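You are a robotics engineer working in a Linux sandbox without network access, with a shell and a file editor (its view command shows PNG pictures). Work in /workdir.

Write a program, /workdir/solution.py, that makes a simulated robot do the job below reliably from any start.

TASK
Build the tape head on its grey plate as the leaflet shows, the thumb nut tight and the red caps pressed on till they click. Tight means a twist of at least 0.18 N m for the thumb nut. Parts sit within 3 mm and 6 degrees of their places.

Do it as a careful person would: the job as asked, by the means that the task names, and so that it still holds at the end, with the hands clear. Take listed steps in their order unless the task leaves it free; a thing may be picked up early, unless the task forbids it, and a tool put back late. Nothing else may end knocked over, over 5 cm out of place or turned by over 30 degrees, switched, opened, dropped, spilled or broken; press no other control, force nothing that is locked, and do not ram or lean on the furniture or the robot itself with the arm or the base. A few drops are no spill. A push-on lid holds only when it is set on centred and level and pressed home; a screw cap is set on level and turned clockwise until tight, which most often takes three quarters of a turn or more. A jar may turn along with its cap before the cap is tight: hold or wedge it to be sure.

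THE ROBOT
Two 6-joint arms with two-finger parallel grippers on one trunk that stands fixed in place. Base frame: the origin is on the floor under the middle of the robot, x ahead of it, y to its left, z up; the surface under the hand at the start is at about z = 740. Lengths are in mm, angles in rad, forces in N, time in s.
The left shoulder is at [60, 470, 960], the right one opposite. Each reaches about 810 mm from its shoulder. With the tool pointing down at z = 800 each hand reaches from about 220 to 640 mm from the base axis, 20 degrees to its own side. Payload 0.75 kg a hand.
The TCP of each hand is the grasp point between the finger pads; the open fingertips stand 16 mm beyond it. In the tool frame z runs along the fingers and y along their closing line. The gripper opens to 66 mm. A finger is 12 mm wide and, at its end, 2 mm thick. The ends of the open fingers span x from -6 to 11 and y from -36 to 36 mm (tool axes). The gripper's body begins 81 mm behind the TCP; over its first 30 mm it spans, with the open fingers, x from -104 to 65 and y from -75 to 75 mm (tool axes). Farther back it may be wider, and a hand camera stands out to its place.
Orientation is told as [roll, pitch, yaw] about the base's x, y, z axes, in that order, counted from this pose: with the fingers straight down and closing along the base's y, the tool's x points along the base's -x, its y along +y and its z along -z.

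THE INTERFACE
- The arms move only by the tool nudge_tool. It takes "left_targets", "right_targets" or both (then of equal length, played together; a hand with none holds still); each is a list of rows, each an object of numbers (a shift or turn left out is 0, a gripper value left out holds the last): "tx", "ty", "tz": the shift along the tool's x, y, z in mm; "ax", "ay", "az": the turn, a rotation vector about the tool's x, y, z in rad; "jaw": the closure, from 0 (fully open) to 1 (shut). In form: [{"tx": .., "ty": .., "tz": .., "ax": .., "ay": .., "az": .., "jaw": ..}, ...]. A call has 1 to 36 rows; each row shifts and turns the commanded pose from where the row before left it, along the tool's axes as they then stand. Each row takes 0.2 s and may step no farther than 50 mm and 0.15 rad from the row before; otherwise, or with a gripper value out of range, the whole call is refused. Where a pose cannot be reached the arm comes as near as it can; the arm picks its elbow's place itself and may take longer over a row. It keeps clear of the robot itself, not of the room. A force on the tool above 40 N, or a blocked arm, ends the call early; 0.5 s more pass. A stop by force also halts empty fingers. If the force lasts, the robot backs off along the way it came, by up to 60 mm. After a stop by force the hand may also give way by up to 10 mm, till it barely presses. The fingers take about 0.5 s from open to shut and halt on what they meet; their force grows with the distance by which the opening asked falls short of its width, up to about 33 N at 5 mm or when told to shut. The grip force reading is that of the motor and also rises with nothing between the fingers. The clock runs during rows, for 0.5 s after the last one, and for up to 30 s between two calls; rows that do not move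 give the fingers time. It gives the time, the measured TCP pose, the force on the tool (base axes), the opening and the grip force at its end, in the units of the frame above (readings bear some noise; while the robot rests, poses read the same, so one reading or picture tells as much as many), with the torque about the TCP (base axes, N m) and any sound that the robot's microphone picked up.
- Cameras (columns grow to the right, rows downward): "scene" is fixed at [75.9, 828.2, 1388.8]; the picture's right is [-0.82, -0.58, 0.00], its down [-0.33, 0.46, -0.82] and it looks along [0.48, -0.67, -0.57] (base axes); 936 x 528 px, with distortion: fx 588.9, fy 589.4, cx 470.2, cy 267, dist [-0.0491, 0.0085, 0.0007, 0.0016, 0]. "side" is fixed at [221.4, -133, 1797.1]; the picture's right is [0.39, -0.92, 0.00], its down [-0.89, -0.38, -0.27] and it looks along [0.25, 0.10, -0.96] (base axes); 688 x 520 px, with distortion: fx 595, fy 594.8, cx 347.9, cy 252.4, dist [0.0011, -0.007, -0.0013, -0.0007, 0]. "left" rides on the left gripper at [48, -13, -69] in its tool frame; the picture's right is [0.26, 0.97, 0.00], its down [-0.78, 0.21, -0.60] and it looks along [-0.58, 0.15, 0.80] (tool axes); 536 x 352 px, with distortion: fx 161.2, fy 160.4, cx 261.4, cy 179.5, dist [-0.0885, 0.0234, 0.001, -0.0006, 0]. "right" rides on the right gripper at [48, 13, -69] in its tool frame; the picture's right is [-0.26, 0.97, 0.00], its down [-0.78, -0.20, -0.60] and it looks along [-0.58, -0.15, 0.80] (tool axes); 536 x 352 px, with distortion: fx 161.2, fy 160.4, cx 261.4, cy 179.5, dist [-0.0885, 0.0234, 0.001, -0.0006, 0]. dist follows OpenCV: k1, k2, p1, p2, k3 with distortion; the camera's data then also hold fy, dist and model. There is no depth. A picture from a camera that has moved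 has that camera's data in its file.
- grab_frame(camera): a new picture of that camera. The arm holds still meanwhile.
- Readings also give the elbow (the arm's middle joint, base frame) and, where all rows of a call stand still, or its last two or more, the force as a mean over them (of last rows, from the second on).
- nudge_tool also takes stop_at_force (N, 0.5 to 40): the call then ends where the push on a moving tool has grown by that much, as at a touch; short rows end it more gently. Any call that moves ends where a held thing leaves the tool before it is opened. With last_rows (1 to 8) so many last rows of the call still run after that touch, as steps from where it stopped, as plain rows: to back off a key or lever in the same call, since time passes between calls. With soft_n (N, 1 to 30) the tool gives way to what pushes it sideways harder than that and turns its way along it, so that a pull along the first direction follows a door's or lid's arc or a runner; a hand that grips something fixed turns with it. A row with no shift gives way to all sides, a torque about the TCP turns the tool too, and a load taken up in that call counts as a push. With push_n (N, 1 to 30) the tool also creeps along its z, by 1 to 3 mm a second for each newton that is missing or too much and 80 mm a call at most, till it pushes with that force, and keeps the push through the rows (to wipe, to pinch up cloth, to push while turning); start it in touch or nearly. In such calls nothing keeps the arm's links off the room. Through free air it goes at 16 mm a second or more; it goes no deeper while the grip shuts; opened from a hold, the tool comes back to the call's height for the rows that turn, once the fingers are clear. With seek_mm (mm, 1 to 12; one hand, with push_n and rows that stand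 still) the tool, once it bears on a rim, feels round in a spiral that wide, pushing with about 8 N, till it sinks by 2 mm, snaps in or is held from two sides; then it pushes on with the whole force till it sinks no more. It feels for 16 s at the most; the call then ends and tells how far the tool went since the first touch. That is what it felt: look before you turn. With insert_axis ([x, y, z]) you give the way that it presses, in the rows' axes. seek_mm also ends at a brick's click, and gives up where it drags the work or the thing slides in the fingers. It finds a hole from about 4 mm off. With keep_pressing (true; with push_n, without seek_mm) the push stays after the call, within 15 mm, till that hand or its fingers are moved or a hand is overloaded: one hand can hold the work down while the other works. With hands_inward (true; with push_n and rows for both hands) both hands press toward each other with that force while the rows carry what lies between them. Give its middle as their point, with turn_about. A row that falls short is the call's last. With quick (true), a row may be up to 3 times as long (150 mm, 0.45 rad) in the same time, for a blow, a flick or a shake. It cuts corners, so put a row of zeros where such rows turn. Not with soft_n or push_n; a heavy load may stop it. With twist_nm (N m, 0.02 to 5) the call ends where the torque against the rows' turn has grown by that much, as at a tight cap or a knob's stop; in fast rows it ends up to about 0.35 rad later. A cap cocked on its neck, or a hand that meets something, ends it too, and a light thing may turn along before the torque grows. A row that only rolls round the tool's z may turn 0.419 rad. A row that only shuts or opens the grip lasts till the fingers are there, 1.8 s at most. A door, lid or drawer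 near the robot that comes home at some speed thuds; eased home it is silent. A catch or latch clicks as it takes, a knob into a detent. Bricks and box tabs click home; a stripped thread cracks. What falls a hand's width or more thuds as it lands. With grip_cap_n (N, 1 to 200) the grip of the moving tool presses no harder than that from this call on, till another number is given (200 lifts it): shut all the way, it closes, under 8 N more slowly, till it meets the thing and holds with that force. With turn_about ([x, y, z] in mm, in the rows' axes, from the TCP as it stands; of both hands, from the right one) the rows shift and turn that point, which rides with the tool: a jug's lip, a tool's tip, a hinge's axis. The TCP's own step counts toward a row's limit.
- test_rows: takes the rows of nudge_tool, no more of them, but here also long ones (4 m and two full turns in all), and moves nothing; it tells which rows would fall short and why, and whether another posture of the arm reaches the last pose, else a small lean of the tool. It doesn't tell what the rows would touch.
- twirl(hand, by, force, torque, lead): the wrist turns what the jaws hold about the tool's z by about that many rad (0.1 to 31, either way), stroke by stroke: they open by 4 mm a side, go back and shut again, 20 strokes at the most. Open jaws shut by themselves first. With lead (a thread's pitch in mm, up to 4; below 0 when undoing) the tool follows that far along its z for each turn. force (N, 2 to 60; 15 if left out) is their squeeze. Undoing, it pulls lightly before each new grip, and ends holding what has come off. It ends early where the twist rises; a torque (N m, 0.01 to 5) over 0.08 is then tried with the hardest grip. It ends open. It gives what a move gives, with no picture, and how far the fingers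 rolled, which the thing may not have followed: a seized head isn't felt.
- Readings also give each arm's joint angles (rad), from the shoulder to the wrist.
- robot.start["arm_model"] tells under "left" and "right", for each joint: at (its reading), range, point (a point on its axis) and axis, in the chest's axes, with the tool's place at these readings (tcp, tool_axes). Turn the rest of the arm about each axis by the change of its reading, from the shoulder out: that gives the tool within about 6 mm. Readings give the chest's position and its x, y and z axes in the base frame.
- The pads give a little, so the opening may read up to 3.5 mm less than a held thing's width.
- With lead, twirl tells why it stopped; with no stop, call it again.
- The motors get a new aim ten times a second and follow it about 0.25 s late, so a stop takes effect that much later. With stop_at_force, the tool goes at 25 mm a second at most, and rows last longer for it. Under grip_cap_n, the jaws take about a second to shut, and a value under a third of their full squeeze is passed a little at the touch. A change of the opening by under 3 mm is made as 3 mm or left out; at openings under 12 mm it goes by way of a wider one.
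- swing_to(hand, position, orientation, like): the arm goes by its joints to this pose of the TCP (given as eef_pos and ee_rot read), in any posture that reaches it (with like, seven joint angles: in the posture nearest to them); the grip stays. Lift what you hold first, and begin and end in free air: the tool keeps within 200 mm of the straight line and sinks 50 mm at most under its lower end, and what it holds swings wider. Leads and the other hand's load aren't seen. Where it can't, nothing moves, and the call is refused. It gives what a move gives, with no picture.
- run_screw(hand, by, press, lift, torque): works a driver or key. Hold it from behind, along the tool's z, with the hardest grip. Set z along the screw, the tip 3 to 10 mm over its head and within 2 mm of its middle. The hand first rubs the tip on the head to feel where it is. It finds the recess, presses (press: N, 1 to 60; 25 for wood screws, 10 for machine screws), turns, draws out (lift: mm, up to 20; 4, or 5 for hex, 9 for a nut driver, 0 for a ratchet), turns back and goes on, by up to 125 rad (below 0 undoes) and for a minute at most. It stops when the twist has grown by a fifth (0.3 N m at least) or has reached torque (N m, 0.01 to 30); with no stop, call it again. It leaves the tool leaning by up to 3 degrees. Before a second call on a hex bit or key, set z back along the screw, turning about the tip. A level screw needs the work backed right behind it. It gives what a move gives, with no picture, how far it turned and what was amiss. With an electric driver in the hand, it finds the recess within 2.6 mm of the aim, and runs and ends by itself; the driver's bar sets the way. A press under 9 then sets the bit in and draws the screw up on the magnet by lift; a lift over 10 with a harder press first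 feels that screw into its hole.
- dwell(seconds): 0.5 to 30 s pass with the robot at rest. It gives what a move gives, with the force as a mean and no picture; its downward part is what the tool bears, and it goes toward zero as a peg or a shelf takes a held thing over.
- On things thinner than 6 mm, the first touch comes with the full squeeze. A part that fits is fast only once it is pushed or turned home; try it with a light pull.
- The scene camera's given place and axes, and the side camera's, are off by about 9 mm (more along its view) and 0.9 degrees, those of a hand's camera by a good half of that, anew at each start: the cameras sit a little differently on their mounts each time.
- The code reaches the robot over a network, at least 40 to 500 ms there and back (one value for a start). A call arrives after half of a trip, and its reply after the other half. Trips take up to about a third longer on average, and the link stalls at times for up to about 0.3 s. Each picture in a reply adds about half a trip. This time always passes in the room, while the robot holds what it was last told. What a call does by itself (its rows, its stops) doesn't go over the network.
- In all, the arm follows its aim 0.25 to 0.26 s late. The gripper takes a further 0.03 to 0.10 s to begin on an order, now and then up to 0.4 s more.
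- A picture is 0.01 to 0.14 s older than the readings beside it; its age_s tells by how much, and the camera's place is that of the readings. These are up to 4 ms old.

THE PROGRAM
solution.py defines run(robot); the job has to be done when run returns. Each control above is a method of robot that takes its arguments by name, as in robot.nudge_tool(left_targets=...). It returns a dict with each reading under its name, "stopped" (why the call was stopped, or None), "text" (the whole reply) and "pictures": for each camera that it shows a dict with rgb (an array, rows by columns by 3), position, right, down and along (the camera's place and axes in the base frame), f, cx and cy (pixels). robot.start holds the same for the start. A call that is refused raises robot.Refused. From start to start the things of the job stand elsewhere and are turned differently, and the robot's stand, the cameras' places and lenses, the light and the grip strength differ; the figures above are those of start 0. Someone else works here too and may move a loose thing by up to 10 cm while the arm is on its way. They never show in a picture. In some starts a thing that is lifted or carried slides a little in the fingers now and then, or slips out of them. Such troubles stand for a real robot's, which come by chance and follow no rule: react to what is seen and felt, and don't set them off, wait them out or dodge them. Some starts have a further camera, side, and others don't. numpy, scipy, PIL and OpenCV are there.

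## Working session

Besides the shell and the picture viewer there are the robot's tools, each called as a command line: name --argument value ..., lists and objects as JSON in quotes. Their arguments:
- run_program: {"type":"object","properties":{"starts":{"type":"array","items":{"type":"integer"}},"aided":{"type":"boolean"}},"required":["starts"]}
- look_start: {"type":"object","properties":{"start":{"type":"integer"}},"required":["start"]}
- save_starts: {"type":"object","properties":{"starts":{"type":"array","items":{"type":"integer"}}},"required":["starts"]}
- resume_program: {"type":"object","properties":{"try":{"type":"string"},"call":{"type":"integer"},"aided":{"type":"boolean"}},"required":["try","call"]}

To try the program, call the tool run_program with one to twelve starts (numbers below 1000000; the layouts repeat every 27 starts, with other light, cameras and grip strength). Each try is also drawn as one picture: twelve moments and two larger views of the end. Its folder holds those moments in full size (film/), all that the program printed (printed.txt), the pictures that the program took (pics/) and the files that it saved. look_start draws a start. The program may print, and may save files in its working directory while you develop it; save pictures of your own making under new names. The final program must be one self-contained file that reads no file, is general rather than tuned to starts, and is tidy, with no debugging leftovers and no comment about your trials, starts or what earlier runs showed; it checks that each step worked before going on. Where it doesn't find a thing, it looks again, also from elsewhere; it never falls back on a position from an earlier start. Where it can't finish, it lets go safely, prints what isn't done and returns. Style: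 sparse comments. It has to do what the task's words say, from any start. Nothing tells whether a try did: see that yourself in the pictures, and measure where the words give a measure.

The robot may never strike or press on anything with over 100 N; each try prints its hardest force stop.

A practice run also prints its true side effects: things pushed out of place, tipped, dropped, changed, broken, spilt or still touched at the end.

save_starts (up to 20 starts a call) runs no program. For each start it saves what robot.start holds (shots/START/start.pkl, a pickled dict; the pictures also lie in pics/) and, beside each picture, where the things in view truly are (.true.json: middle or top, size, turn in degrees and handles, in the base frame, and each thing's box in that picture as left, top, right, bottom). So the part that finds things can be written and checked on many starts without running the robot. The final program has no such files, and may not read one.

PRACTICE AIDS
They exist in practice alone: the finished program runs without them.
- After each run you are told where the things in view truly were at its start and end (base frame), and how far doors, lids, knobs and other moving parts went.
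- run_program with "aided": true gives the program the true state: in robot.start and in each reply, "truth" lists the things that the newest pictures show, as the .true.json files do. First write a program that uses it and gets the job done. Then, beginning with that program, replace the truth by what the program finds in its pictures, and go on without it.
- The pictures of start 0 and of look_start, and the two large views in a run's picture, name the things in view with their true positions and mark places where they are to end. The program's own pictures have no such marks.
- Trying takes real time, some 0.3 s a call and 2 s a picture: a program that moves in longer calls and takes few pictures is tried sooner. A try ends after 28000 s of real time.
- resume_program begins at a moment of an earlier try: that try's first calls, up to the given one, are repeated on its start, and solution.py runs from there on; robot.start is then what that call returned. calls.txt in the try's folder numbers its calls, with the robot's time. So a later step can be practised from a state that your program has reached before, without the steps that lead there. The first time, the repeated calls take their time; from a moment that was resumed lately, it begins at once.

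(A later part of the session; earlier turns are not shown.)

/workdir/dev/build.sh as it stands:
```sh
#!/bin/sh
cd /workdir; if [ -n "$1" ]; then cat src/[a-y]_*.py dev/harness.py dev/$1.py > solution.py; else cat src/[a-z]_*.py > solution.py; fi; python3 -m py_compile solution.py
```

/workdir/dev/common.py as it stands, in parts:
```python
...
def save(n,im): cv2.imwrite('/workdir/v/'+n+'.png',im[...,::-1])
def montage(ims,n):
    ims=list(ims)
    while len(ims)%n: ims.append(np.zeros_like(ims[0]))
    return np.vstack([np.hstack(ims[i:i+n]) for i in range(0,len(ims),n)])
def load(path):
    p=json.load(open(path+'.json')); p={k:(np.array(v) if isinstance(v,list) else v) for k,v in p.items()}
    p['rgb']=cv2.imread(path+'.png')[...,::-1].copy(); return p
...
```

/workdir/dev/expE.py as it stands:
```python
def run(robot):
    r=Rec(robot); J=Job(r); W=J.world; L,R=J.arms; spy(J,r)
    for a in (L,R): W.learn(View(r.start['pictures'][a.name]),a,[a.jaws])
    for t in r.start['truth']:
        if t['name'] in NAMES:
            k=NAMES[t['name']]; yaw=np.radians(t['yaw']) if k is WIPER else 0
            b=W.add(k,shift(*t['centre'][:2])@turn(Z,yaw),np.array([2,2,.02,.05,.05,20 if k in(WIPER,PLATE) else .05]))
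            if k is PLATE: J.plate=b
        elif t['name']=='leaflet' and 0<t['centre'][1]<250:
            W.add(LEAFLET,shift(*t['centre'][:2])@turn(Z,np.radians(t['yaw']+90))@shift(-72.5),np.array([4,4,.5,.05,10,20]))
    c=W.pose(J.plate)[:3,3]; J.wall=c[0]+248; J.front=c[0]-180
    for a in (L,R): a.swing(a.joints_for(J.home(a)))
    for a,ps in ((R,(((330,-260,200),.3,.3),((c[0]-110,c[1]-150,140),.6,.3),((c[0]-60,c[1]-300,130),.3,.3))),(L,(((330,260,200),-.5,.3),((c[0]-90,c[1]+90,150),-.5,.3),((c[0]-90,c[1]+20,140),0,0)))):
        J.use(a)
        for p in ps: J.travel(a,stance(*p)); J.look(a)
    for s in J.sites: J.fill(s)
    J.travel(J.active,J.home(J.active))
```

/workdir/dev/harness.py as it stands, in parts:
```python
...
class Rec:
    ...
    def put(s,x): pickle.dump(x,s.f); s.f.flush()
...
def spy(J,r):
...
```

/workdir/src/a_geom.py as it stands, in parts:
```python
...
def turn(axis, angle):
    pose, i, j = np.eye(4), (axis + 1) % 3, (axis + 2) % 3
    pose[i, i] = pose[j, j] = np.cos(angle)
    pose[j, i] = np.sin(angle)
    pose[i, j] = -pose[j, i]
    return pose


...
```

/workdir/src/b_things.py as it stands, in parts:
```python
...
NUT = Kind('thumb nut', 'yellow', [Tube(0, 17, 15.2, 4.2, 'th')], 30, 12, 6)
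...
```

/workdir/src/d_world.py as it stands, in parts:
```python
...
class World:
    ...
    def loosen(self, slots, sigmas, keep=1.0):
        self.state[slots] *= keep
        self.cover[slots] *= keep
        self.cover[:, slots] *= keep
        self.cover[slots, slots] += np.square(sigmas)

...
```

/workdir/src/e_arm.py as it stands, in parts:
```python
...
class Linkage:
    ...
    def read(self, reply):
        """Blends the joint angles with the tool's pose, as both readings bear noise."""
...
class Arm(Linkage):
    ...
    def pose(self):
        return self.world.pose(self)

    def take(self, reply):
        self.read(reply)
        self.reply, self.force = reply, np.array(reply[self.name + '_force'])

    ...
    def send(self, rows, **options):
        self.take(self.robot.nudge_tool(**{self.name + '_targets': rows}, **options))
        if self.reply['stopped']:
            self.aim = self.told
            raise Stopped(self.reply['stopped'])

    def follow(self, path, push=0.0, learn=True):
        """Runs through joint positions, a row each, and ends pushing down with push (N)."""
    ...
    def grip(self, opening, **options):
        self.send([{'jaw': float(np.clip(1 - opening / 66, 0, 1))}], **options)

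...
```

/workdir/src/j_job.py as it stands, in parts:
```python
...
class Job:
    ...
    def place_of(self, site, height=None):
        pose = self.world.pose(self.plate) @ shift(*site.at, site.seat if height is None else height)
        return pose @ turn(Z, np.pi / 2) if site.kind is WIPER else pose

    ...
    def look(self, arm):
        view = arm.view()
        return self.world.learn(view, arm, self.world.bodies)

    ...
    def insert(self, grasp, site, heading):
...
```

View /workdir/start0/pics/000_scene.png

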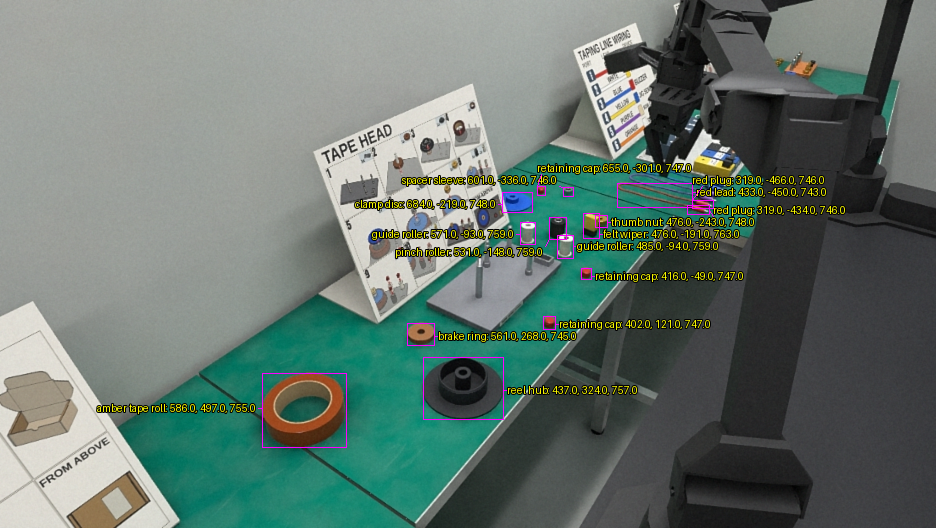

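View /workdir/start0/pics/000_side.png

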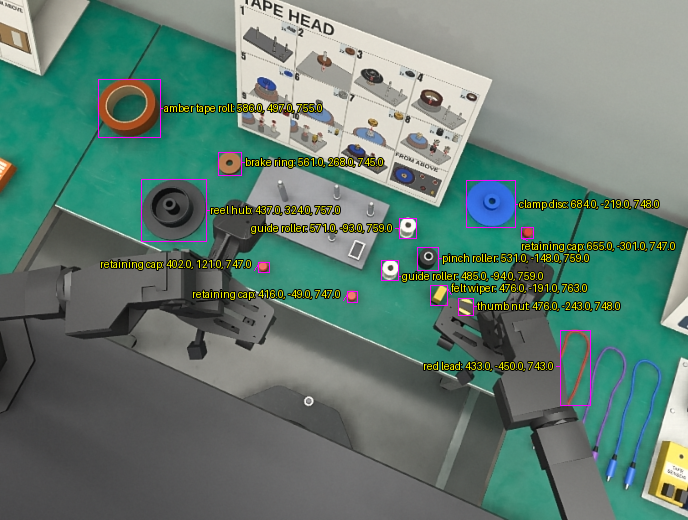

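```bash
cd /workdir; ls runs/009_start1 | head -30; ls runs/009_start1/film; tail -22 runs/009_start1/calls.txt | cut -c1-250; cat > dev/logs.py <<'E'
import pickle
def stream(p):
    out=[]
    with open(p,'rb') as f:
        while True:
            try: out.append(pickle.load(f))
            except EOFError: break
    return out
E
cd dev; python3 -c "
from logs import *
L=stream('../runs/009_start1/log.pkl')
for i in (245,247,249,251): print(i,L[i][0],L[i][1] if L[i][0]!='nudge_tool' else '', L[i][2]['text'])
"
```

```text
calls.txt
film
film.png
log.pkl
o0000.jpg
o0004.jpg
o0006.jpg
o0008.jpg
o0011.jpg
o0013.jpg
o0015.jpg
o0018.jpg
o0021.jpg
o0027.jpg
o0029.jpg
o0033.jpg
o0050.jpg
o0053.jpg
o0056.jpg
o0061.jpg
o0063.jpg
o0067.jpg
o0082.jpg
o0085.jpg
o0088.jpg
o0093.jpg
o0095.jpg
o0099.jpg
o0112.jpg
o0116.jpg
00_0s.png
01_30s.png
02_63s.png
03_86s.png
04_115s.png
05_150s.png
06_198s.png
07_248s.png
08_309s.png
09_384s.png
10_543s.png
11_710s.png
239 471.3 s nudge_tool
240 472.6 s nudge_tool
241 473.9 s nudge_tool
242 475.4 s nudge_tool
243 476.8 s nudge_tool
244 478.3 s nudge_tool
245 480.1 s nudge_tool
246 480.5 s grab_frame
247 542.9 s twirl
248 543.3 s grab_frame
249 612.0 s twirl
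250 612.4 s grab_frame
251 649.5 s twirl
252 649.9 s grab_frame
253 676.3 s twirl
254 676.7 s grab_frame
255 703.5 s twirl
256 703.9 s grab_frame
257 705.7 s nudge_tool
258 708.1 s nudge_tool
259 708.5 s grab_frame
260 710.1 s swing_to
245 nudge_tool  time_s: 480.1
left_eef_pos: [434.5, 133.7, 854.2]
left_ee_rot: [0.035, -0.033, -0.724]
left_force: [-0.5, 0.2, 16.5]
left_moment: [0.25, 0.35, 0.07]
left_gripper_width: 28.3
left_gripper_force: 23.9
left_joint angles: [0.745, 0.611, 0.0, 1.363, -0.038, 1.136, 0.038]
left_elbow: [221.9, 319.9, 1172.2]
right_eef_pos: [265.4, -398.3, 972.7]
right_ee_rot: [0.043, 0.018, -0.032]
right_force: [1.3, 1.1, -0.4]
right_moment: [-0.02, -0.02, 0.0]
right_gripper_width: 50.4
right_gripper_force: 0.0
right_joint angles: [0.291, -0.426, 0.0, 2.286, 0.049, 1.285, 0.309]
right_elbow: [-7.1, -489.9, 1258.0]
left joints allow a turn about the tool's z of: [2.967, -2.967]
chest position: [-0.2, 0.1, 959.9]
chest axes: [[1.0, 0.0, 0.0003], [0.0, 1.0, -0.0001], [-0.0003, 0.0001, 1.0]]
247 twirl {'hand': 'left', 'by': 20, 'force': 15, 'torque': 0.25, 'lead': 1.25} time_s: 542.9
left_eef_pos: [433.9, 133.5, 854.2]
left_ee_rot: [-0.025, 0.035, 2.985]
left_force: [-1.1, 1.3, 0.6]
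left_mean force: [-1.45, 1.39, 0.39]
left_moment: [0.05, 0.13, 0.02]
left_gripper_width: 44.4
left_gripper_force: 0.1
left_joint angles: [0.749, 0.621, 0.0, 1.346, -0.044, 1.161, -2.532]
left_elbow: [222.9, 317.9, 1169.1]
right_eef_pos: [265.4, -398.4, 973.1]
right_ee_rot: [0.045, 0.016, -0.031]
right_force: [0.5, -0.1, 0.1]
right_mean force: [0.1, 0.05, 0.03]
right_moment: [0.02, 0.01, -0.01]
right_gripper_width: 50.4
right_gripper_force: 0.0
right_joint angles: [0.291, -0.428, 0.0, 2.286, 0.051, 1.285, 0.307]
right_elbow: [-7.1, -489.9, 1258.0]
chest position: [0.1, -0.0, 959.9]
chest axes: [[1.0, 0.0, 0.0], [0.0, 1.0, 0.0], [0.0, 0.0, 1.0]]
fingers rolled: 5.76
strokes: 9
249 twirl {'hand': 'left', 'by': 20, 'force': 15, 'torque': 0.25, 'lead': 1.25} time_s: 612.0
left_eef_pos: [437.1, 129.6, 827.4]
left_ee_rot: [-0.038, 0.035, 2.801]
left_force: [-3.0, 2.9, 2.2]
left_mean force: [-3.73, 3.62, 1.76]
left_moment: [0.04, 0.12, -0.01]
left_gripper_width: 65.8
left_gripper_force: 0.3
left_joint angles: [0.754, 0.675, 0.0, 1.344, -0.054, 1.107, -2.704]
left_elbow: [231.0, 310.0, 1157.0]
right_eef_pos: [265.4, -398.4, 973.1]
right_ee_rot: [0.045, 0.016, -0.031]
right_force: [0.5, -0.2, -0.3]
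right_mean force: [0.02, -0.17, 0.1]
right_moment: [0.02, -0.02, -0.01]
right_gripper_width: 50.4
right_gripper_force: 0.1
right_joint angles: [0.291, -0.428, 0.0, 2.286, 0.051, 1.285, 0.307]
right_elbow: [-7.1, -489.9, 1258.0]
chest position: [0.1, -0.0, 959.9]
chest axes: [[1.0, 0.0, 0.0], [0.0, 1.0, 0.0], [0.0, 0.0, 1.0]]
fingers rolled: 1.466
strokes: 3
251 twirl {'hand': 'left', 'by': 20, 'force': 15, 'torque': 0.25, 'lead': 1.25} time_s: 649.5
left_eef_pos: [432.6, 134.7, 826.7]
left_ee_rot: [-0.045, 0.007, 2.454]
left_force: [4.2, -3.6, 1.1]
left_moment: [0.11, 0.29, 0.06]
left_gripper_width: 29.0
left_gripper_force: 14.1
left_joint angles: [0.75, 0.663, 0.0, 1.368, -0.051, 1.105, -3.056]
left_elbow: [229.0, 312.0, 1159.8]
right_eef_pos: [265.4, -398.4, 973.1]
right_ee_rot: [0.045, 0.016, -0.031]
right_force: [-0.7, -0.7, 0.0]
right_moment: [0.02, -0.02, -0.02]
right_gripper_width: 50.4
right_gripper_force: 0.1
right_joint angles: [0.291, -0.428, 0.0, 2.286, 0.051, 1.285, 0.307]
right_elbow: [-7.1, -489.9, 1258.0]
chest position: [0.1, -0.0, 959.9]
chest axes: [[1.0, 0.0, 0.0], [0.0, 1.0, 0.0], [0.0, 0.0, 1.0]]
fingers rolled: 2.077
strokes: 4
stopped: the arm has no room for the strokes
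```

```bash
cd /workdir/dev; python3 - <<'E'
import cv2,numpy as np
from common import *
ims=[cv2.imread(f'/workdir/runs/009_start1/o{k:04d}.jpg')[...,::-1] for k in (246,248,250,259)]
save('a',montage([cv2.resize(i,None,fx=.8,fy=.8) for i in ims],2))
E
```

```text
(no output)
```

View /workdir/v/a.png

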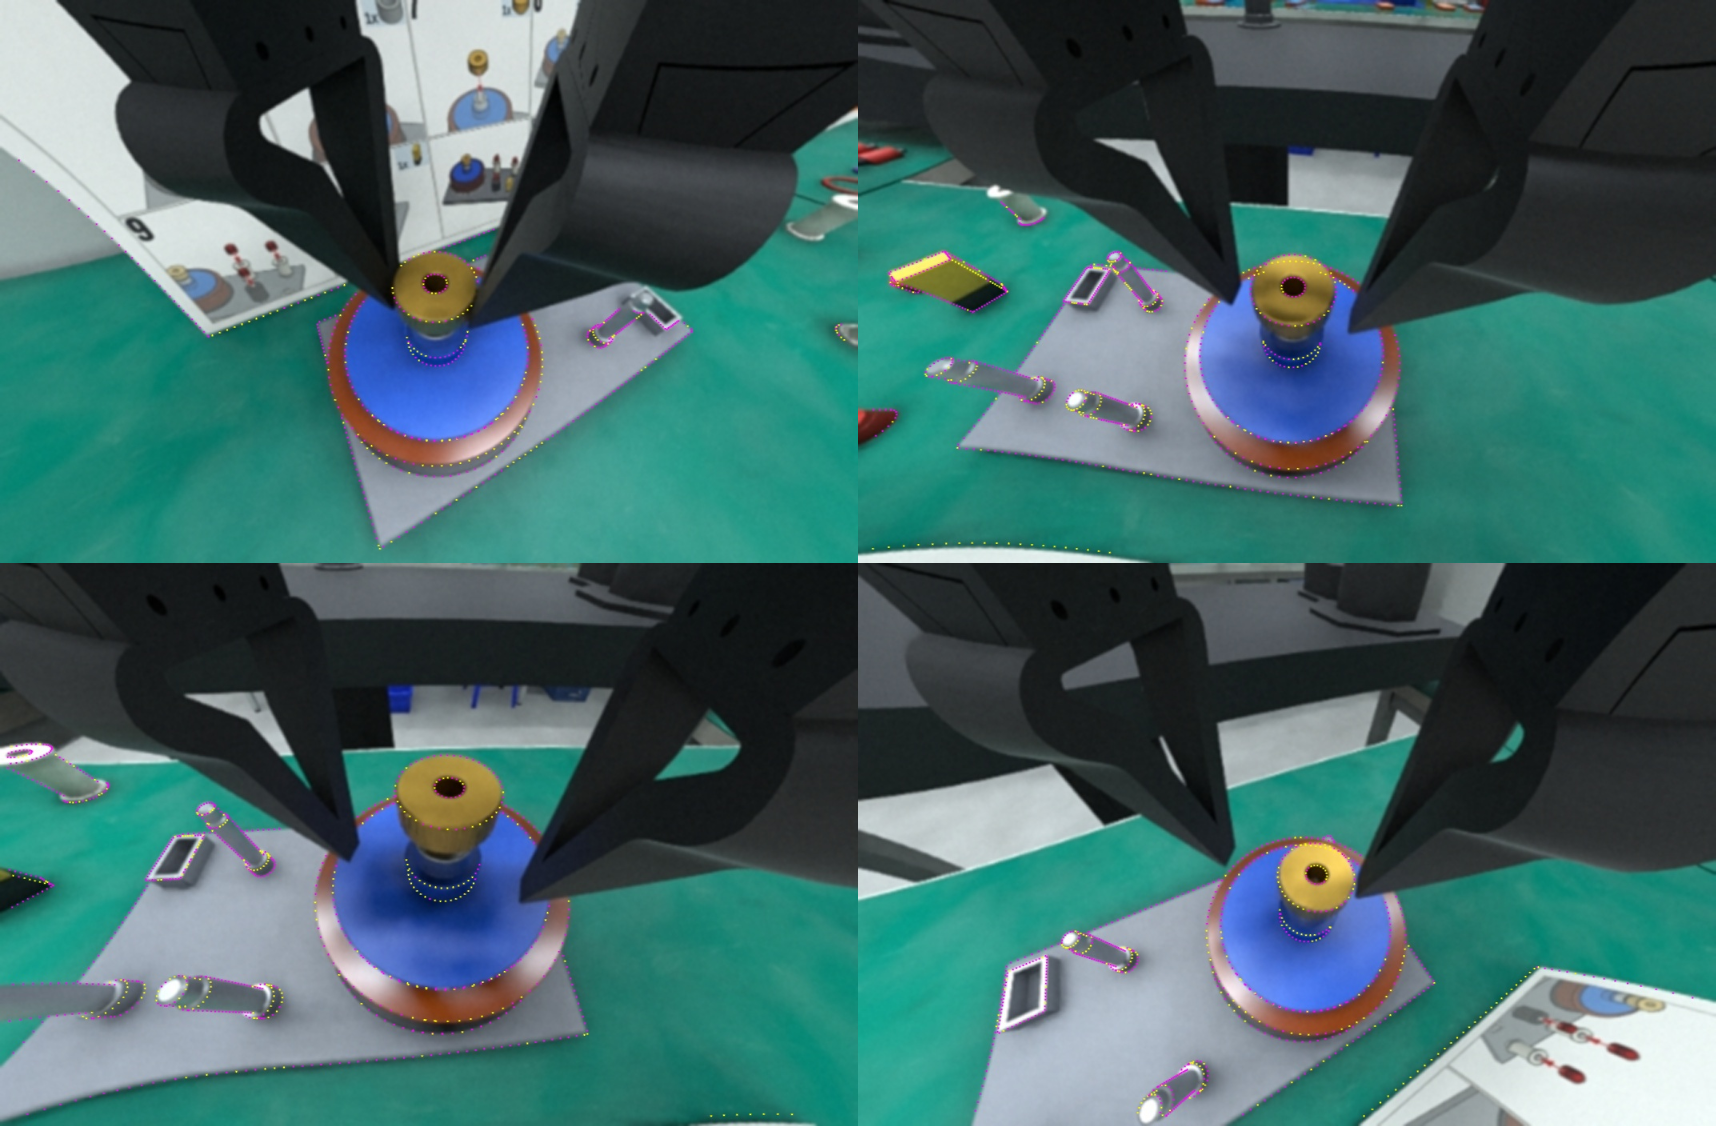

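```bash
cd /workdir; cat >> dev/harness.py <<'E'

import io
def _consts(): return {k:v for k,v in globals().items() if isinstance(v,(type,Kind)) and getattr(v,'__module__',None)==Job.__module__ or k=='HAND'}
def dump_job(J,path,extra=None):
    names={id(v):k for k,v in _consts().items()}
    class P(pickle.Pickler):
        def persistent_id(s,o):
            if o is J.robot: return 'robot'
            return names.get(id(o))
    learn=J.world.__dict__.pop('learn',None)
    keep=[(a,a.reply) for a in J.arms]
    for a in J.arms: a.reply={k:v for k,v in a.reply.items() if k!='pictures'}
    with open(path,'wb') as f: P(f).dump((J,extra))
    for a,x in keep: a.reply=x
    if learn: J.world.learn=learn
def load_job(path,robot):
    C=_consts()
    class U(pickle.Unpickler):
        def persistent_load(s,k): return robot if k=='robot' else C[k]
    return U(open(path,'rb')).load()
E
cat > dev/rep9.py <<'E'
import os,glob,sys
os.makedirs('/tmp/rep',exist_ok=True); os.chdir('/tmp/rep')
sys.path.insert(0,'/workdir/dev')
from logs import stream
exec(compile(''.join(open(f).read() for f in sorted(glob.glob('/workdir/src/[a-y]_*.py'))+['/workdir/dev/harness.py','/workdir/dev/expE.py']),'src','exec'))
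L=stream('/workdir/runs/009_start1/log.pkl')
JJ=[]
old=Job.__init__
def init(s,r): old(s,r); JJ.append(s)
Job.__init__=init
class Fake:
    Refused=Exception; start=L[0][2]; n=0
    def __getattr__(s,name):
        def f(**k):
            if s.n in (246,260): dump_job(JJ[0],f'/workdir/runs/009_start1/job{s.n}.pkl')
            s.n+=1; assert L[s.n][0]==name,(s.n,name); return L[s.n][2]
        return f
try: run(Fake())
except ValueError: dump_job(JJ[0],f'/workdir/runs/009_start1/job260.pkl')
E
time python3 dev/rep9.py | tail -3; ls runs/009_start1/job*
```

```text
aligned [ 0.14 -0.17  0.36 -2.1  -2.24]
52 [-0.29 -0.34  2.99  0.79  0.57] [-4.2  2.7  1.9]
49 [-1.32  0.57  5.67  6.45 -3.41] [-3.4  3.1 -3.8]Traceback (most recent call last):
  File "/workdir/dev/rep9.py", line 18, in <module>
    try: run(Fake())
         ~~~^^^^^^^^
  File "src", line 1063, in run
  File "src", line 994, in fill
  File "src", line 981, in insert
  File "src", line 924, in release
  File "src", line 810, in look
  File "src", line 659, in view
  File "src", line 1006, in f
  File "/workdir/dev/rep9.py", line 16, in f
    s.n+=1; assert L[s.n][0]==name,(s.n,name); return L[s.n][2]
                   ^^^^^^^^^^^^^^^
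AssertionError: (105, 'grab_frame')

real	0m8.028s
user	0m11.252s
sys	0m0.339s
ls: cannot access 'runs/009_start1/job*': No such file or directory
```

```bash
cd /workdir; python3 dev/rep9.py 2>/dev/null > /tmp/rep.txt; diff <(cut -c1-150 /tmp/rep.txt) <(cut -c1-150 runs/009_start1/printed.txt) | head -20; diff solution.py <(cat src/[a-y]_*.py dev/harness.py dev/expE.py) | head -30
```

```text
9c9
< PLAN brake ring 2.722316416113618 left 0.45 False 0.8937132381195863 None -0.12404461285198176
---
> PLAN brake ring 2.72231641603285 left 0.45 False 0.893713238134305 None -0.12404461285151602
32c32
< PLAN reel hub 0.4380342710481646 left 0.0 False -0.4720484557157033 None -0.724551152124549
---
> PLAN reel hub 0.4380342712388251 left 0.0 False -0.47204845575620724 None -0.7245511521295891
37,66c37,171
< 63 look left [-0.33 -0.03  0.43  2.02  0.13 -0.85] hub:82/0.79 roll:95/0.80 roller:41/0.84 plate:58/0.90 leaflet:43/0.80
<      held [ 0.37 -0.05 -0.19  0.83 -5.86 -0.  ] w 22.8 [433.68 137.5  873.61] [([434.0, 137.0, 874.0], 0)]
< 67 look left [ 0.02 -0.08 -0.11  0.13 -0.5   0.33] hub:82/0.88 roll:85/0.83 roller:27/0.76 plate:58/0.93 leaflet:43/0.62
<      held [ 0.37 -0.05 -0.22  1.05 -5.41  0.  ] w 22.8 [434.12 138.13 858.82] [([434.0, 138.0, 859.0], 0)]
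< aligned [ 0.08 -0.28 -0.14 -1.21  1.78]
< 97.5 [ 0.18 -0.26  1.65 -1.43  1.91] [ 0.4 -1.2  2.9]
< 94.5 [ 0.35 -0.41  1.05 -1.52  2.  ] [ 0.7 -1.2  2.9]
< 90.5 [ 0.62 -0.78  1.85 -1.44  2.02] [ 0.7 -2.2  3.9]
< 85.5 [-0.12  0.01  1.28 -0.1   0.78] [ 0.9 -1.7  2.3]
< 79.5 [-0.02  0.08  1.29 -0.76 -0.55] [ 1.1 -1.7  2.1]
< 71.5 [ 0.26 -0.03  2.27 -0.62 -0.43] [ 1.4 -0.8  3.5]
1027a1028,1047
> 
> import io
> def _consts(): return {k:v for k,v in globals().items() if isinstance(v,(type,Kind)) and getattr(v,'__module__',None)==Job.__module__ or k=='HAND'}
> def dump_job(J,path,extra=None):
>     names={id(v):k for k,v in _consts().items()}
>     class P(pickle.Pickler):
>         def persistent_id(s,o):
>             if o is J.robot: return 'robot'
>             return names.get(id(o))
>     learn=J.world.__dict__.pop('learn',None)
>     keep=[(a,a.reply) for a in J.arms]
>     for a in J.arms: a.reply={k:v for k,v in a.reply.items() if k!='pictures'}
>     with open(path,'wb') as f: P(f).dump((J,extra))
>     for a,x in keep: a.reply=x
>     if learn: J.world.learn=learn
> def load_job(path,robot):
>     C=_consts()
>     class U(pickle.Unpickler):
>         def persistent_load(s,k): return robot if k=='robot' else C[k]
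>     return U(open(path,'rb')).load()
```

```bash
cd /workdir; python3 - <<'E'
s=open('dev/rep9.py').read()
a=s.index('class Fake'); 
s=s[:a]+'''class Done(Exception): pass
class Fake:
    Refused=Exception; start=L[0][2]; n=0
    def __getattr__(s,name):
        def f(**k):
            J=JJ[0]
            if name=='twirl':
                dump_job(J,'/workdir/runs/009_start1/job246.pkl'); print('dumped',s.n); raise Done
            if name=='grab_frame':
                while L[s.n+1][0]!='grab_frame':
                    s.n+=1; J.active.take(L[s.n][2])
            elif L[s.n+1][0]=='grab_frame': return L[s.n][2]
            s.n+=1
            return L[s.n][2]
        return f
try: run(Fake())
except Done: pass
'''
open('dev/rep9.py','w').write(s)
E
time python3 dev/rep9.py | tail -8; ls runs/009_start1/job*
```

```text
aligned [ 1.44 -0.8   1.67 -3.54  3.19]
97.5 [-0.2   0.05 -0.87  3.01 -0.8 ] [ 2.2 -0.5  4.1]
94.5 [-0.15  0.38  0.77  0.96 -0.25] [ 2.7 -2.4  2.6]
90.5 [ 0.61  0.56  2.5  -1.06  1.53] [-0.7  0.9  8.2]
86 [ 0.64  0.56  6.73 -1.91  2.15] [-0.5  0.2 16.5]
239 look left [ 0.   -0.29  0.11  0.5  -0.44  0.11] hub:30/0.68 roll:68/0.49 disc:89/0.66 roller:7/0.30 nut:28/0.52 plate:103/0.79 leaflet:53/0.79
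     held [ 0.3   0.05 -0.17 -0.43  2.6   0.  ] w 28.3 [435.2  138.12 841.12] [([435.0, 138.0, 842.0], 0)]
dumped 246
runs/009_start1/job246.pkl
real	0m19.501s
user	0m29.240s
sys	0m0.492s
```

```bash
cd /workdir; cat > dev/expN.py <<'E'
def run(robot):
    r=Rec(robot); J,_=load_job('/workdir/runs/009_start1/job246.pkl',r); W=J.world; L,R=J.arms; spy(J,r)
    L.take(r.start)
    site=J.sites[5]; part=L.held
    def show(t): print(t,L.reply['time_s'],'q',L.q,'tool',L.pose[:3,3]-J.place_of(site)[:3,3],'F',L.force,'M',L.reply['left_moment'],'w',L.opening,L.reply['left_gripper_force'],[(t['centre'],t['yaw'],t['tilt']) for t in r.truth if t['name'] in('thumb nut','tape head plate')])
    def roll(by,**o):
        n=int(np.ceil(abs(by)/0.41)); L.aim=L.aim@turn(Z,by)
        try: L.send([{'az':by/n}]*n,**o); return False
        except Stopped as e: print('STOP',e); return True
    show('start')
    L.follow([L.q],push=4,learn=False); show('relaxed')
    L.held=None; W.put(part,J.place_of(site,92.7),(0.1,0.1,2,1,1,.05),J.plate)
    for k in range(10):
        stop=False
        for half in range(3):
            stop=roll((2.4-L.q[5])/(3-half),twist_nm=0.25); show('turned')
            if stop: break
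        L.grip(44); show('open'); W.loosen(part.slots,(0,0,2,0,0,0)); J.look(L); print('nut',W.pose(part)[:3,3]-J.place_of(site)[:3,3])
        if stop: break
        roll(-2.4-L.q[5]); show('back')
        L.grip(0); show('shut')
    J.look(L)
E
dev/build.sh expN
```

```text
(no output)
```

resume_program --try "009_start1" --call 246 --aided true

```text
start 1: the program crashed; ended at 482 s after 1 calls; force stops 0; side effects: th nut is still touched; picture: runs/010_start1/film.png
truly, at the start (base frame, mm): brake ring middle [421.0, 449.0, 745.0], turned -81.0 degrees; reel hub middle [337.0, 329.0, 757.0], turned 18.0 degrees; amber tape roll middle [585.0, 400.0, 755.0], turned 135.0 degrees; clamp disc middle [545.0, -284.0, 748.0], turned -162.0 degrees; spacer sleeve middle [414.0, -250.0, 746.0], turned -86.0 degrees; guide roller middle [300.0, -172.0, 759.0], turned 141.0 degrees; pinch roller middle [641.0, -206.0, 759.0], turned -102.0 degrees; guide roller middle [381.0, -296.0, 759.0], turned 91.0 degrees; felt wiper middle [405.0, -134.0, 763.0], turned 61.0 degrees; thumb nut middle [634.0, -291.0, 748.0], turned 90.0 degrees; retaining cap middle [398.0, -197.0, 747.0], turned -82.0 degrees; retaining cap middle [496.0, -116.0, 747.0], turned -145.0 degrees; retaining cap middle [554.0, -161.0, 747.0], turned -21.0 degrees; tape head plate middle [435.0, 78.0, 789.0], turned -90.0 degrees; leaflet middle [611.0, 78.0, 883.0], turned -90.0 degrees; red plug middle [219.0, -434.0, 746.0], turned -90.0 degrees
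truly, at the end (base frame, mm): brake ring middle [435.0, 138.0, 759.0], turned -140.0 degrees; reel hub middle [435.0, 138.0, 781.0], turned 3.0 degrees; amber tape roll middle [436.0, 138.0, 783.0], turned 66.0 degrees; clamp disc middle [435.0, 138.0, 806.0], turned -176.0 degrees; spacer sleeve middle [435.0, 138.0, 820.0], turned -31.0 degrees; guide roller middle [300.0, -172.0, 759.0], turned 141.0 degrees; pinch roller middle [641.0, -206.0, 759.0], turned -102.0 degrees; guide roller middle [381.0, -296.0, 759.0], turned 91.0 degrees; felt wiper middle [405.0, -134.0, 763.0], turned 61.0 degrees; thumb nut middle [435.0, 138.0, 842.0], turned 155.0 degrees; retaining cap middle [398.0, -197.0, 747.0], turned -82.0 degrees; retaining cap middle [496.0, -116.0, 747.0], turned -145.0 degrees; retaining cap middle [554.0, -161.0, 747.0], turned -21.0 degrees; tape head plate middle [435.0, 78.0, 789.0], turned -90.0 degrees; leaflet middle [611.0, 78.0, 883.0], turned -90.0 degrees; red plug middle [219.0, -434.0, 746.0], turned -90.0 degrees
start 480.5 q [-0.75  0.81  1.17  0.04  1.13 -0.04] tool [ 0.26  0.36 27.88] F [-1.   0.3 15.1] M [0.25, 0.36, 0.03] w 28.3 24.0 [([435.0, 138.0, 842.0], 155.0, 0), ([435.0, 78.0, 789.0], -90.0, 0)]
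relaxed 482.0 q [-0.75  0.81  1.17  0.04  1.14 -0.04] tool [-0.03  0.36 28.05] F [ 1.5 -1.5  0.6] M [-0.01, -0.31, 0.0] w 28.3 24.0 [([435.0, 138.0, 842.0], 155.0, 0), ([435.0, 78.0, 789.0], -90.0, 0)]
Traceback (most recent call last):
  File "solution.py", line 1059, in run
    L.held=None; W.put(part,J.place_of(site,92.7),(0.1,0.1,2,1,1,.05),J.plate)
                 ~~~~~^^^^^^^^^^^^^^^^^^^^^^^^^^^^^^^^^^^^^^^^^^^^^^^^^^^^^^^^
  File "solution.py", line 417, in put
    body.parent, body.base = parent, inv(self.pose(parent)) @ pose if parent else pose
    ^^^^^^^^^^^
AttributeError: 'NoneType' object has no attribute 'parent' and no __dict__ for setting new attributes
```

```bash
cd /workdir; sed -i 's/part=L.held$/part=[b for b in W.bodies if b.kind is NUT][0]/' dev/expN.py; dev/build.sh expN
```

```text
(no output)
```

resume_program --try "009_start1" --call 246 --aided true

```text
start 1: the program ran to its end; ended at 589 s after 62 calls; force stops 0; side effects: none; picture: runs/011_start1/film.png
truly, at the start (base frame, mm): brake ring middle [421.0, 449.0, 745.0], turned -81.0 degrees; reel hub middle [337.0, 329.0, 757.0], turned 18.0 degrees; amber tape roll middle [585.0, 400.0, 755.0], turned 135.0 degrees; clamp disc middle [545.0, -284.0, 748.0], turned -162.0 degrees; spacer sleeve middle [414.0, -250.0, 746.0], turned -86.0 degrees; guide roller middle [300.0, -172.0, 759.0], turned 141.0 degrees; pinch roller middle [641.0, -206.0, 759.0], turned -102.0 degrees; guide roller middle [381.0, -296.0, 759.0], turned 91.0 degrees; felt wiper middle [405.0, -134.0, 763.0], turned 61.0 degrees; thumb nut middle [634.0, -291.0, 748.0], turned 90.0 degrees; retaining cap middle [398.0, -197.0, 747.0], turned -82.0 degrees; retaining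 cap middle [496.0, -116.0, 747.0], turned -145.0 degrees; retaining cap middle [554.0, -161.0, 747.0], turned -21.0 degrees; tape head plate middle [435.0, 78.0, 789.0], turned -90.0 degrees; leaflet middle [611.0, 78.0, 883.0], turned -90.0 degrees; red plug middle [219.0, -434.0, 746.0], turned -90.0 degrees
truly, at the end (base frame, mm): reel hub middle [435.0, 138.0, 781.0], turned 3.0 degrees; amber tape roll middle [436.0, 139.0, 783.0], turned 66.0 degrees; clamp disc middle [435.0, 138.0, 806.0], turned -176.0 degrees; spacer sleeve middle [435.0, 138.0, 820.0], turned -31.0 degrees; guide roller middle [300.0, -172.0, 759.0], turned 141.0 degrees; pinch roller middle [641.0, -206.0, 759.0], turned -102.0 degrees; guide roller middle [381.0, -296.0, 759.0], turned 91.0 degrees; felt wiper middle [405.0, -134.0, 763.0], turned 61.0 degrees; thumb nut middle [435.0, 138.0, 834.0], turned 118.0 degrees; retaining cap middle [398.0, -197.0, 747.0], turned -82.0 degrees; retaining cap middle [496.0, -116.0, 747.0], turned -145.0 degrees; retaining cap middle [554.0, -161.0, 747.0], turned -21.0 degrees; tape head plate middle [435.0, 78.0, 789.0], turned -90.0 degrees; leaflet middle [611.0, 78.0, 883.0], turned -90.0 degrees; red plug middle [219.0, -434.0, 746.0], turned -90.0 degrees; red plug middle [219.0, -466.0, 746.0], turned -90.0 degrees
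, 835.0], 106.0, 0), ([435.0, 78.0, 789.0], -90.0, 0)]
turned 572.2 q [-0.75  0.81  1.17  0.03  1.13  0.79] tool [-0.05 -1.49 27.06] F [ 1.  -2.1 -0.3] M [-0.39, -0.07, 0.06] w 28.3 22.8 [([435.0, 138.0, 835.0], 15.0, 0), ([435.0, 78.0, 789.0], -90.0, 0)]
turned 573.9 q [-0.75  0.81  1.17  0.04  1.13  2.4 ] tool [-1.86 -0.35 26.48] F [-1.6  0.5  0.2] M [-0.25, -0.29, 0.01] w 28.3 23.4 [([435.0, 138.0, 835.0], -77.0, 0), ([435.0, 78.0, 789.0], -90.0, 0)]
open 575.3 q [-0.75  0.81  1.17  0.04  1.13  2.41] tool [-1.79 -0.3  26.54] F [-2.2  2.  -2.3] M [-0.22, -0.16, 0.03] w 44.4 0.0 [([435.0, 138.0, 835.0], -77.0, 0), ([435.0, 78.0, 789.0], -90.0, 0)]
55 look left [ 0.09 -0.22 -0.03  0.88 -0.06 -0.28] hub:25/0.76 roll:84/0.67 disc:97/0.68 roller:46/0.81 wiper:72/0.63 nut:38/0.78 cap:7/0.00 cap:45/0.59 plate:193/0.85 leaflet:37/0.74
nut [-0.09  0.    0.19]
back 579.8 q [-0.75  0.81  1.17  0.04  1.13 -2.39] tool [-1.21  0.34 26.89] F [ 3.2 -3.9  0.2] M [0.13, 0.16, 0.04] w 44.4 0.0 [([435.0, 138.0, 835.0], -77.0, 0), ([435.0, 78.0, 789.0], -90.0, 0)]
shut 581.6 q [-0.74  0.81  1.17  0.04  1.13 -2.39] tool [-0.41  0.86 26.94] F [ 1.  -0.5 -0.1] M [-0.05, -0.01, 0.03] w 28.7 23.6 [([435.0, 138.0, 835.0], -75.0, 0), ([435.0, 78.0, 789.0], -90.0, 0)]
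turned 583.4 q [-0.74  0.81  1.17  0.04  1.13 -0.81] tool [ 0.29  0.42 26.83] F [-3.1  2.2  0.4] M [-0.23, -0.12, 0.04] w 28.3 23.7 [([435.0, 138.0, 835.0], -163.0, 0), ([435.0, 78.0, 789.0], -90.0, 0)]
   <59 nudge_tool> stopped in row 4 (left hand): the torque grew by the amount asked; the commanded pose is now the measured one
STOP stopped in row 4 (left hand): the torque grew by the amount asked; the commanded pose is now the measured one
turned 585.4 q [-0.74  0.81  1.17  0.04  1.13  0.7 ] tool [-0.3   1.49 26.6 ] F [ 1.8 -1.3  4.3] M [0.06, 0.03, -0.11] w 28.7 23.8 [([435.0, 138.0, 834.0], 118.0, 0), ([435.0, 78.0, 789.0], -90.0, 0)]
open 586.7 q [-0.74  0.81  1.17  0.03  1.13  0.69] tool [ 0.07  0.64 26.94] F [ 1.5 -1.2  0.6] M [0.23, 0.12, -0.02] w 43.4 0.1 [([435.0, 138.0, 834.0], 118.0, 0), ([435.0, 78.0, 789.0], -90.0, 0)]
61 look left [-0.02  0.32  0.26  0.42 -0.45 -1.3 ] hub:30/0.80 roll:83/0.50 disc:98/0.82 roller:10/0.90 wiper:24/0.57 nut:38/0.62 cap:10/0.00 cap:9/0.41 plate:174/0.83 leaflet:63/0.42
nut [-0.07  0.   -0.5 ]
62 look left [-0.01  0.06  0.09  0.12 -0.46 -0.21] hub:29/0.83 roll:83/0.51 disc:99/0.81 roller:10/0.84 wiper:24/0.60 nut:38/0.62 cap:10/0.00 cap:9/0.39 plate:174/0.81 leaflet:63/0.47
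```

```bash
cd /workdir; grep -v look runs/011_start1/printed.txt | cut -c1-200 | sed 's/, (\[435.0, 78.0, 789.0\], -90.0, 0)//' | grep -v '^open\|^back' | sed 's/q \[.* \([-0-9.]*\) *\] tool/q5 \1 tool/'
```

```text
start 480.5 q5 -0.04 tool [ 0.28  0.32 28.01] F [-0.6  1.6 15. ] M [0.24, 0.36, 0.04] w 28.3 23.9 [([435.0, 138.0, 842.0], 155.0, 0)]
relaxed 482.0 q5 -0.04 tool [-0.02  0.29 28.17] F [ 1.2 -1.2  0.1] M [-0.03, -0.29, 0.0] w 28.3 23.9 [([435.0, 138.0, 842.0], 155.0, 0)
turned 483.6 q5 0.77 tool [ 0.24  0.2  27.97] F [ 6.6 -5.7  1.4] M [0.12, 0.33, 0.11] w 28.3 24.2 [([435.0, 138.0, 842.0], 109.0, 0)]
turned 484.9 q5 1.58 tool [ 0.23 -0.1  27.82] F [-2.5  1.9 -4.3] M [-0.12, -0.03, 0.04] w 28.3 23.8 [([435.0, 138.0, 842.0], 62.0, 0)]
turned 486.2 q5  tool [-0.08 -0.37 27.78] F [-1.1  0.5 -3.9] M [0.03, 0.18, 0.04] w 28.3 24.2 [([435.0, 138.0, 841.0], 15.0, 0)]
nut [-0.01 -0.    7.03]
shut 493.4 q5  tool [-0.39  0.16 27.76] F [ 4.5 -5.5  0. ] M [0.08, 0.18, 0.02] w 28.3 23.6 [([435.0, 138.0, 841.0], 15.0, 0)]
turned 495.1 q5 -0.81 tool [-0.08  0.33 27.66] F [ 0.2 -0.7 -0.3] M [-0.06, 0.13, 0.04] w 28.3 23.8 [([435.0, 138.0, 841.0], -76.0, 0)]
turned 496.8 q5  tool [-0.16 -0.02 27.44] F [-0.5  0.1  0. ] M [0.1, 0.29, 0.02] w 28.3 23.7 [([435.0, 138.0, 841.0], -167.0, 0)]
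turned 498.5 q5  tool [-0.54 -0.04 27.25] F [-0.2 -1.   0.5] M [0.01, 0.09, 0.01] w 28.3 23.8 [([435.0, 138.0, 840.0], 101.0, 0)]
nut [-0.02 -0.01  6.1 ]
shut 505.7 q5  tool [-0.59  1.25 27.32] F [-0.1 -0.7  0.2] M [-0.19, -0.12, 0.02] w 28.7 24.0 [([435.0, 138.0, 840.0], 103.0, 0)]
turned 507.5 q5 -0.81 tool [ 1.76  0.34 27.7 ] F [ 3.7 -2.   0.7] M [0.13, 0.21, 0.05] w 28.3 24.1 [([435.0, 138.0, 840.0], 17.0, 0)]
turned 509.2 q5  tool [ 0.02 -2.03 27.74] F [ 0.3 -1.   0.1] M [-0.34, 0.05, 0.04] w 28.3 23.8 [([435.0, 138.0, 840.0], -76.0, 0)]
turned 510.9 q5  tool [-2.02 -0.27 26.86] F [ 2.2 -2.7  0.7] M [-0.05, -0.32, 0.01] w 28.3 23.8 [([435.0, 138.0, 840.0], -167.0, 0), ([435.0, 78.0, 789.0], -90.0, 0
nut [-0.04 -0.01  5.11]
shut 518.5 q5 -2.39 tool [-0.31  1.   27.02] F [ 2.  -1.   0.4] M [-0.03, 0.06, -0.02] w 28.7 24.1 [([435.0, 138.0, 840.0], -165.0, 0)]
turned 520.3 q5 -0.81 tool [ 0.73  0.31 26.98] F [-2.2  1.5 -1.2] M [-0.15, -0.29, 0.05] w 28.3 24.3 [([435.0, 138.0, 839.0], 105.0, 0)
turned 522.1 q5 0.79 tool [-0.06 -0.73 26.73] F [ 1.4 -0.8  0.4] M [-0.33, -0.03, 0.1] w 28.3 23.9 [([435.0, 138.0, 839.0], 14.0, 0)]
turned 523.8 q5  tool [-1.12  0.01 26.38] F [-2.5  2.2  0. ] M [-0.36, -0.26, 0.02] w 28.3 23.8 [([435.0, 138.0, 839.0], -77.0, 0)
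nut [-0.05  0.01  4.16]
shut 531.0 q5  tool [-0.52  0.41 26.62] F [ 5.  -3.9 -0.1] M [0.03, 0.16, 0.02] w 28.3 24.0 [([435.0, 138.0, 839.0], -75.0, 0)]
turned 532.7 q5 -0.81 tool [-0.03  0.36 26.55] F [-1.5 -0.1  1.1] M [-0.05, -0.04, -0.01] w 28.3 23.9 [([435.0, 138.0, 838.0], -165.0, 0), ([435.0, 78.0, 789.0], -90.0, 
turned 534.4 q5  tool [-0.18 -0.14 26.48] F [ 2.5 -3.8  0.6] M [0.11, 0.23, 0.01] w 28.3 24.1 [([435.0, 138.0, 838.0], 103.0, 0)]
turned 536.2 q5  tool [-0.34 -0.13 26.15] F [ 1.3 -0.8 -1.1] M [-0.08, -0.2, 0.01] w 28.3 23.9 [([435.0, 138.0, 838.0], 12.0, 0)]
nut [-0.06 -0.    3.29]
shut 543.8 q5 -2.39 tool [-0.69  0.8  26.48] F [ 4.8 -4.1  0.7] M [0.06, 0.19, 0.02] w 28.7 24.1 [([435.0, 138.0, 838.0], 13.0, 0)]
turned 545.5 q5  tool [ 0.21  0.04 26.31] F [ 1.5 -1.3 -0.6] M [0.03, 0.09, 0.05] w 28.3 23.1 [([435.0, 138.0, 837.0], -74.0, 0)]
turned 547.2 q5 0.79 tool [ 0.02 -0.54 26.26] F [ 5.  -4.9  0.5] M [0.09, 0.28, 0.04] w 28.3 23.1 [([435.0, 138.0, 837.0], -166.0, 0)]
turned 549.0 q5  tool [-0.79 -0.12 26.  ] F [ 2.8 -2.6  0.2] M [-0.25, -0.14, -0.02] w 28.3 23.2 [([435.0, 138.0, 837.0], 103.0, 0), ([435.0, 78.0, 789.0], -90.0, 0
nut [-0.07  0.    2.28]
shut 555.9 q5  tool [-0.41  0.81 26.79] F [ 5.4 -3.6  0.2] M [-0.06, 0.16, 0.02] w 28.7 24.0 [([435.0, 138.0, 837.0], 105.0, 0)]
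turned 557.6 q5 -0.81 tool [ 0.33  0.4  26.58] F [ 3.1 -2.1 -0.1] M [0.17, 0.12, -0.02] w 28.3 24.1 [([435.0, 138.0, 836.0], 16.0, 0)]
turned 559.4 q5  tool [-0.26 -0.58 26.43] F [-0.8  1.2 -1.3] M [-0.27, -0.16, -0.02] w 28.3 24.2 [([435.0, 138.0, 836.0], -76.0, 0), ([435.0, 78.0, 789.0], -90.0, 0
turned 561.1 q5 2.39 tool [-0.85 -0.02 26.14] F [-3.2  3.   1.2] M [-0.31, -0.29, 0.0] w 28.3 24.1 [([435.0, 138.0, 836.0], -167.0, 0)
nut [-0.08  0.    1.18]
shut 568.8 q5  tool [-0.55  1.3  26.85] F [-4.   2.5 -0.1] M [-0.21, -0.21, -0.05] w 28.7 23.3 [([435.0, 138.0, 836.0], -167.0, 0)
turned 570.5 q5 -0.81 tool [ 1.46  0.79 26.93] F [ 3.5 -3.  -0.5] M [0.1, 0.17, 0.1] w 28.3 23.7 [([435.0, 138.0, 835.0], 106.0, 0)]
turned 572.2 q5 0.79 tool [-0.05 -1.49 27.06] F [ 1.  -2.1 -0.3] M [-0.39, -0.07, 0.06] w 28.3 22.8 [([435.0, 138.0, 835.0], 15.0, 0)]
turned 573.9 q5  tool [-1.86 -0.35 26.48] F [-1.6  0.5  0.2] M [-0.25, -0.29, 0.01] w 28.3 23.4 [([435.0, 138.0, 835.0], -77.0, 0)
nut [-0.09  0.    0.19]
shut 581.6 q5 -2.39 tool [-0.41  0.86 26.94] F [ 1.  -0.5 -0.1] M [-0.05, -0.01, 0.03] w 28.7 23.6 [([435.0, 138.0, 835.0], -75.0, 0)]
turned 583.4 q5 -0.81 tool [ 0.29  0.42 26.83] F [-3.1  2.2  0.4] M [-0.23, -0.12, 0.04] w 28.3 23.7 [([435.0, 138.0, 835.0], -163.0, 0), ([435.0, 78.0, 789.0], -90.0, 0
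   <59 nudge_tool> stopped in row 4 (left hand): the torque grew by the amount asked; the commanded pose is now the measured one
STOP stopped in row 4 (left hand): the torque grew by the amount asked; the commanded pose is now the measured one
turned 585.4 q5  tool [-0.3   1.49 26.6 ] F [ 1.8 -1.3  4.3] M [0.06, 0.03, -0.11] w 28.7 23.8 [([435.0, 138.0, 834.0], 118.0, 0)]
nut [-0.07  0.   -0.5 ]
```

```bash
cd /workdir; tail -8 runs/011_start1/calls.txt; head -3 runs/011_start1/calls.txt
cat > dev/expN2.py <<'E'
def run(robot):
    r=Rec(robot); J,_=load_job('/workdir/runs/009_start1/job246.pkl',r); W=J.world; L,R=J.arms; spy(J,r)
    L.take(r.start); L.aim=L.told
    site=J.sites[5]; part=[b for b in W.bodies if b.kind is NUT][0]
    def show(t): print(t,L.reply['time_s'],'q %.3f'%L.q[5],'F',L.force,'M',L.reply['left_moment'],'w',L.opening,L.reply['left_gripper_force'],[(t['centre'],t['yaw'],t['tilt']) for t in r.truth if t['name'] in('thumb nut','tape head plate')])
    def roll(by,n=None,**o):
        n=n or int(np.ceil(abs(by)/0.41)); L.aim=L.aim@turn(Z,by)
        try: L.send([{'az':by/n}]*n,**o); return False
        except Stopped as e: print('STOP',e); return True
    show('start')
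    roll(0.6); show('a')
    for k in range(14): roll(0.06,2); show('a')
    for k in range(10): roll(0.02,2); show('b')
    for k in range(8): roll(0.1,2); show('c')
E
dev/build.sh expN2
```

```text
301 575.8 s grab_frame
302 579.8 s nudge_tool
303 581.6 s nudge_tool
304 583.4 s nudge_tool
305 585.4 s nudge_tool
306 586.7 s nudge_tool
307 587.2 s grab_frame
308 588.3 s grab_frame
1 2.7 s swing_to
2 4.8 s swing_to
3 8.2 s nudge_tool
```

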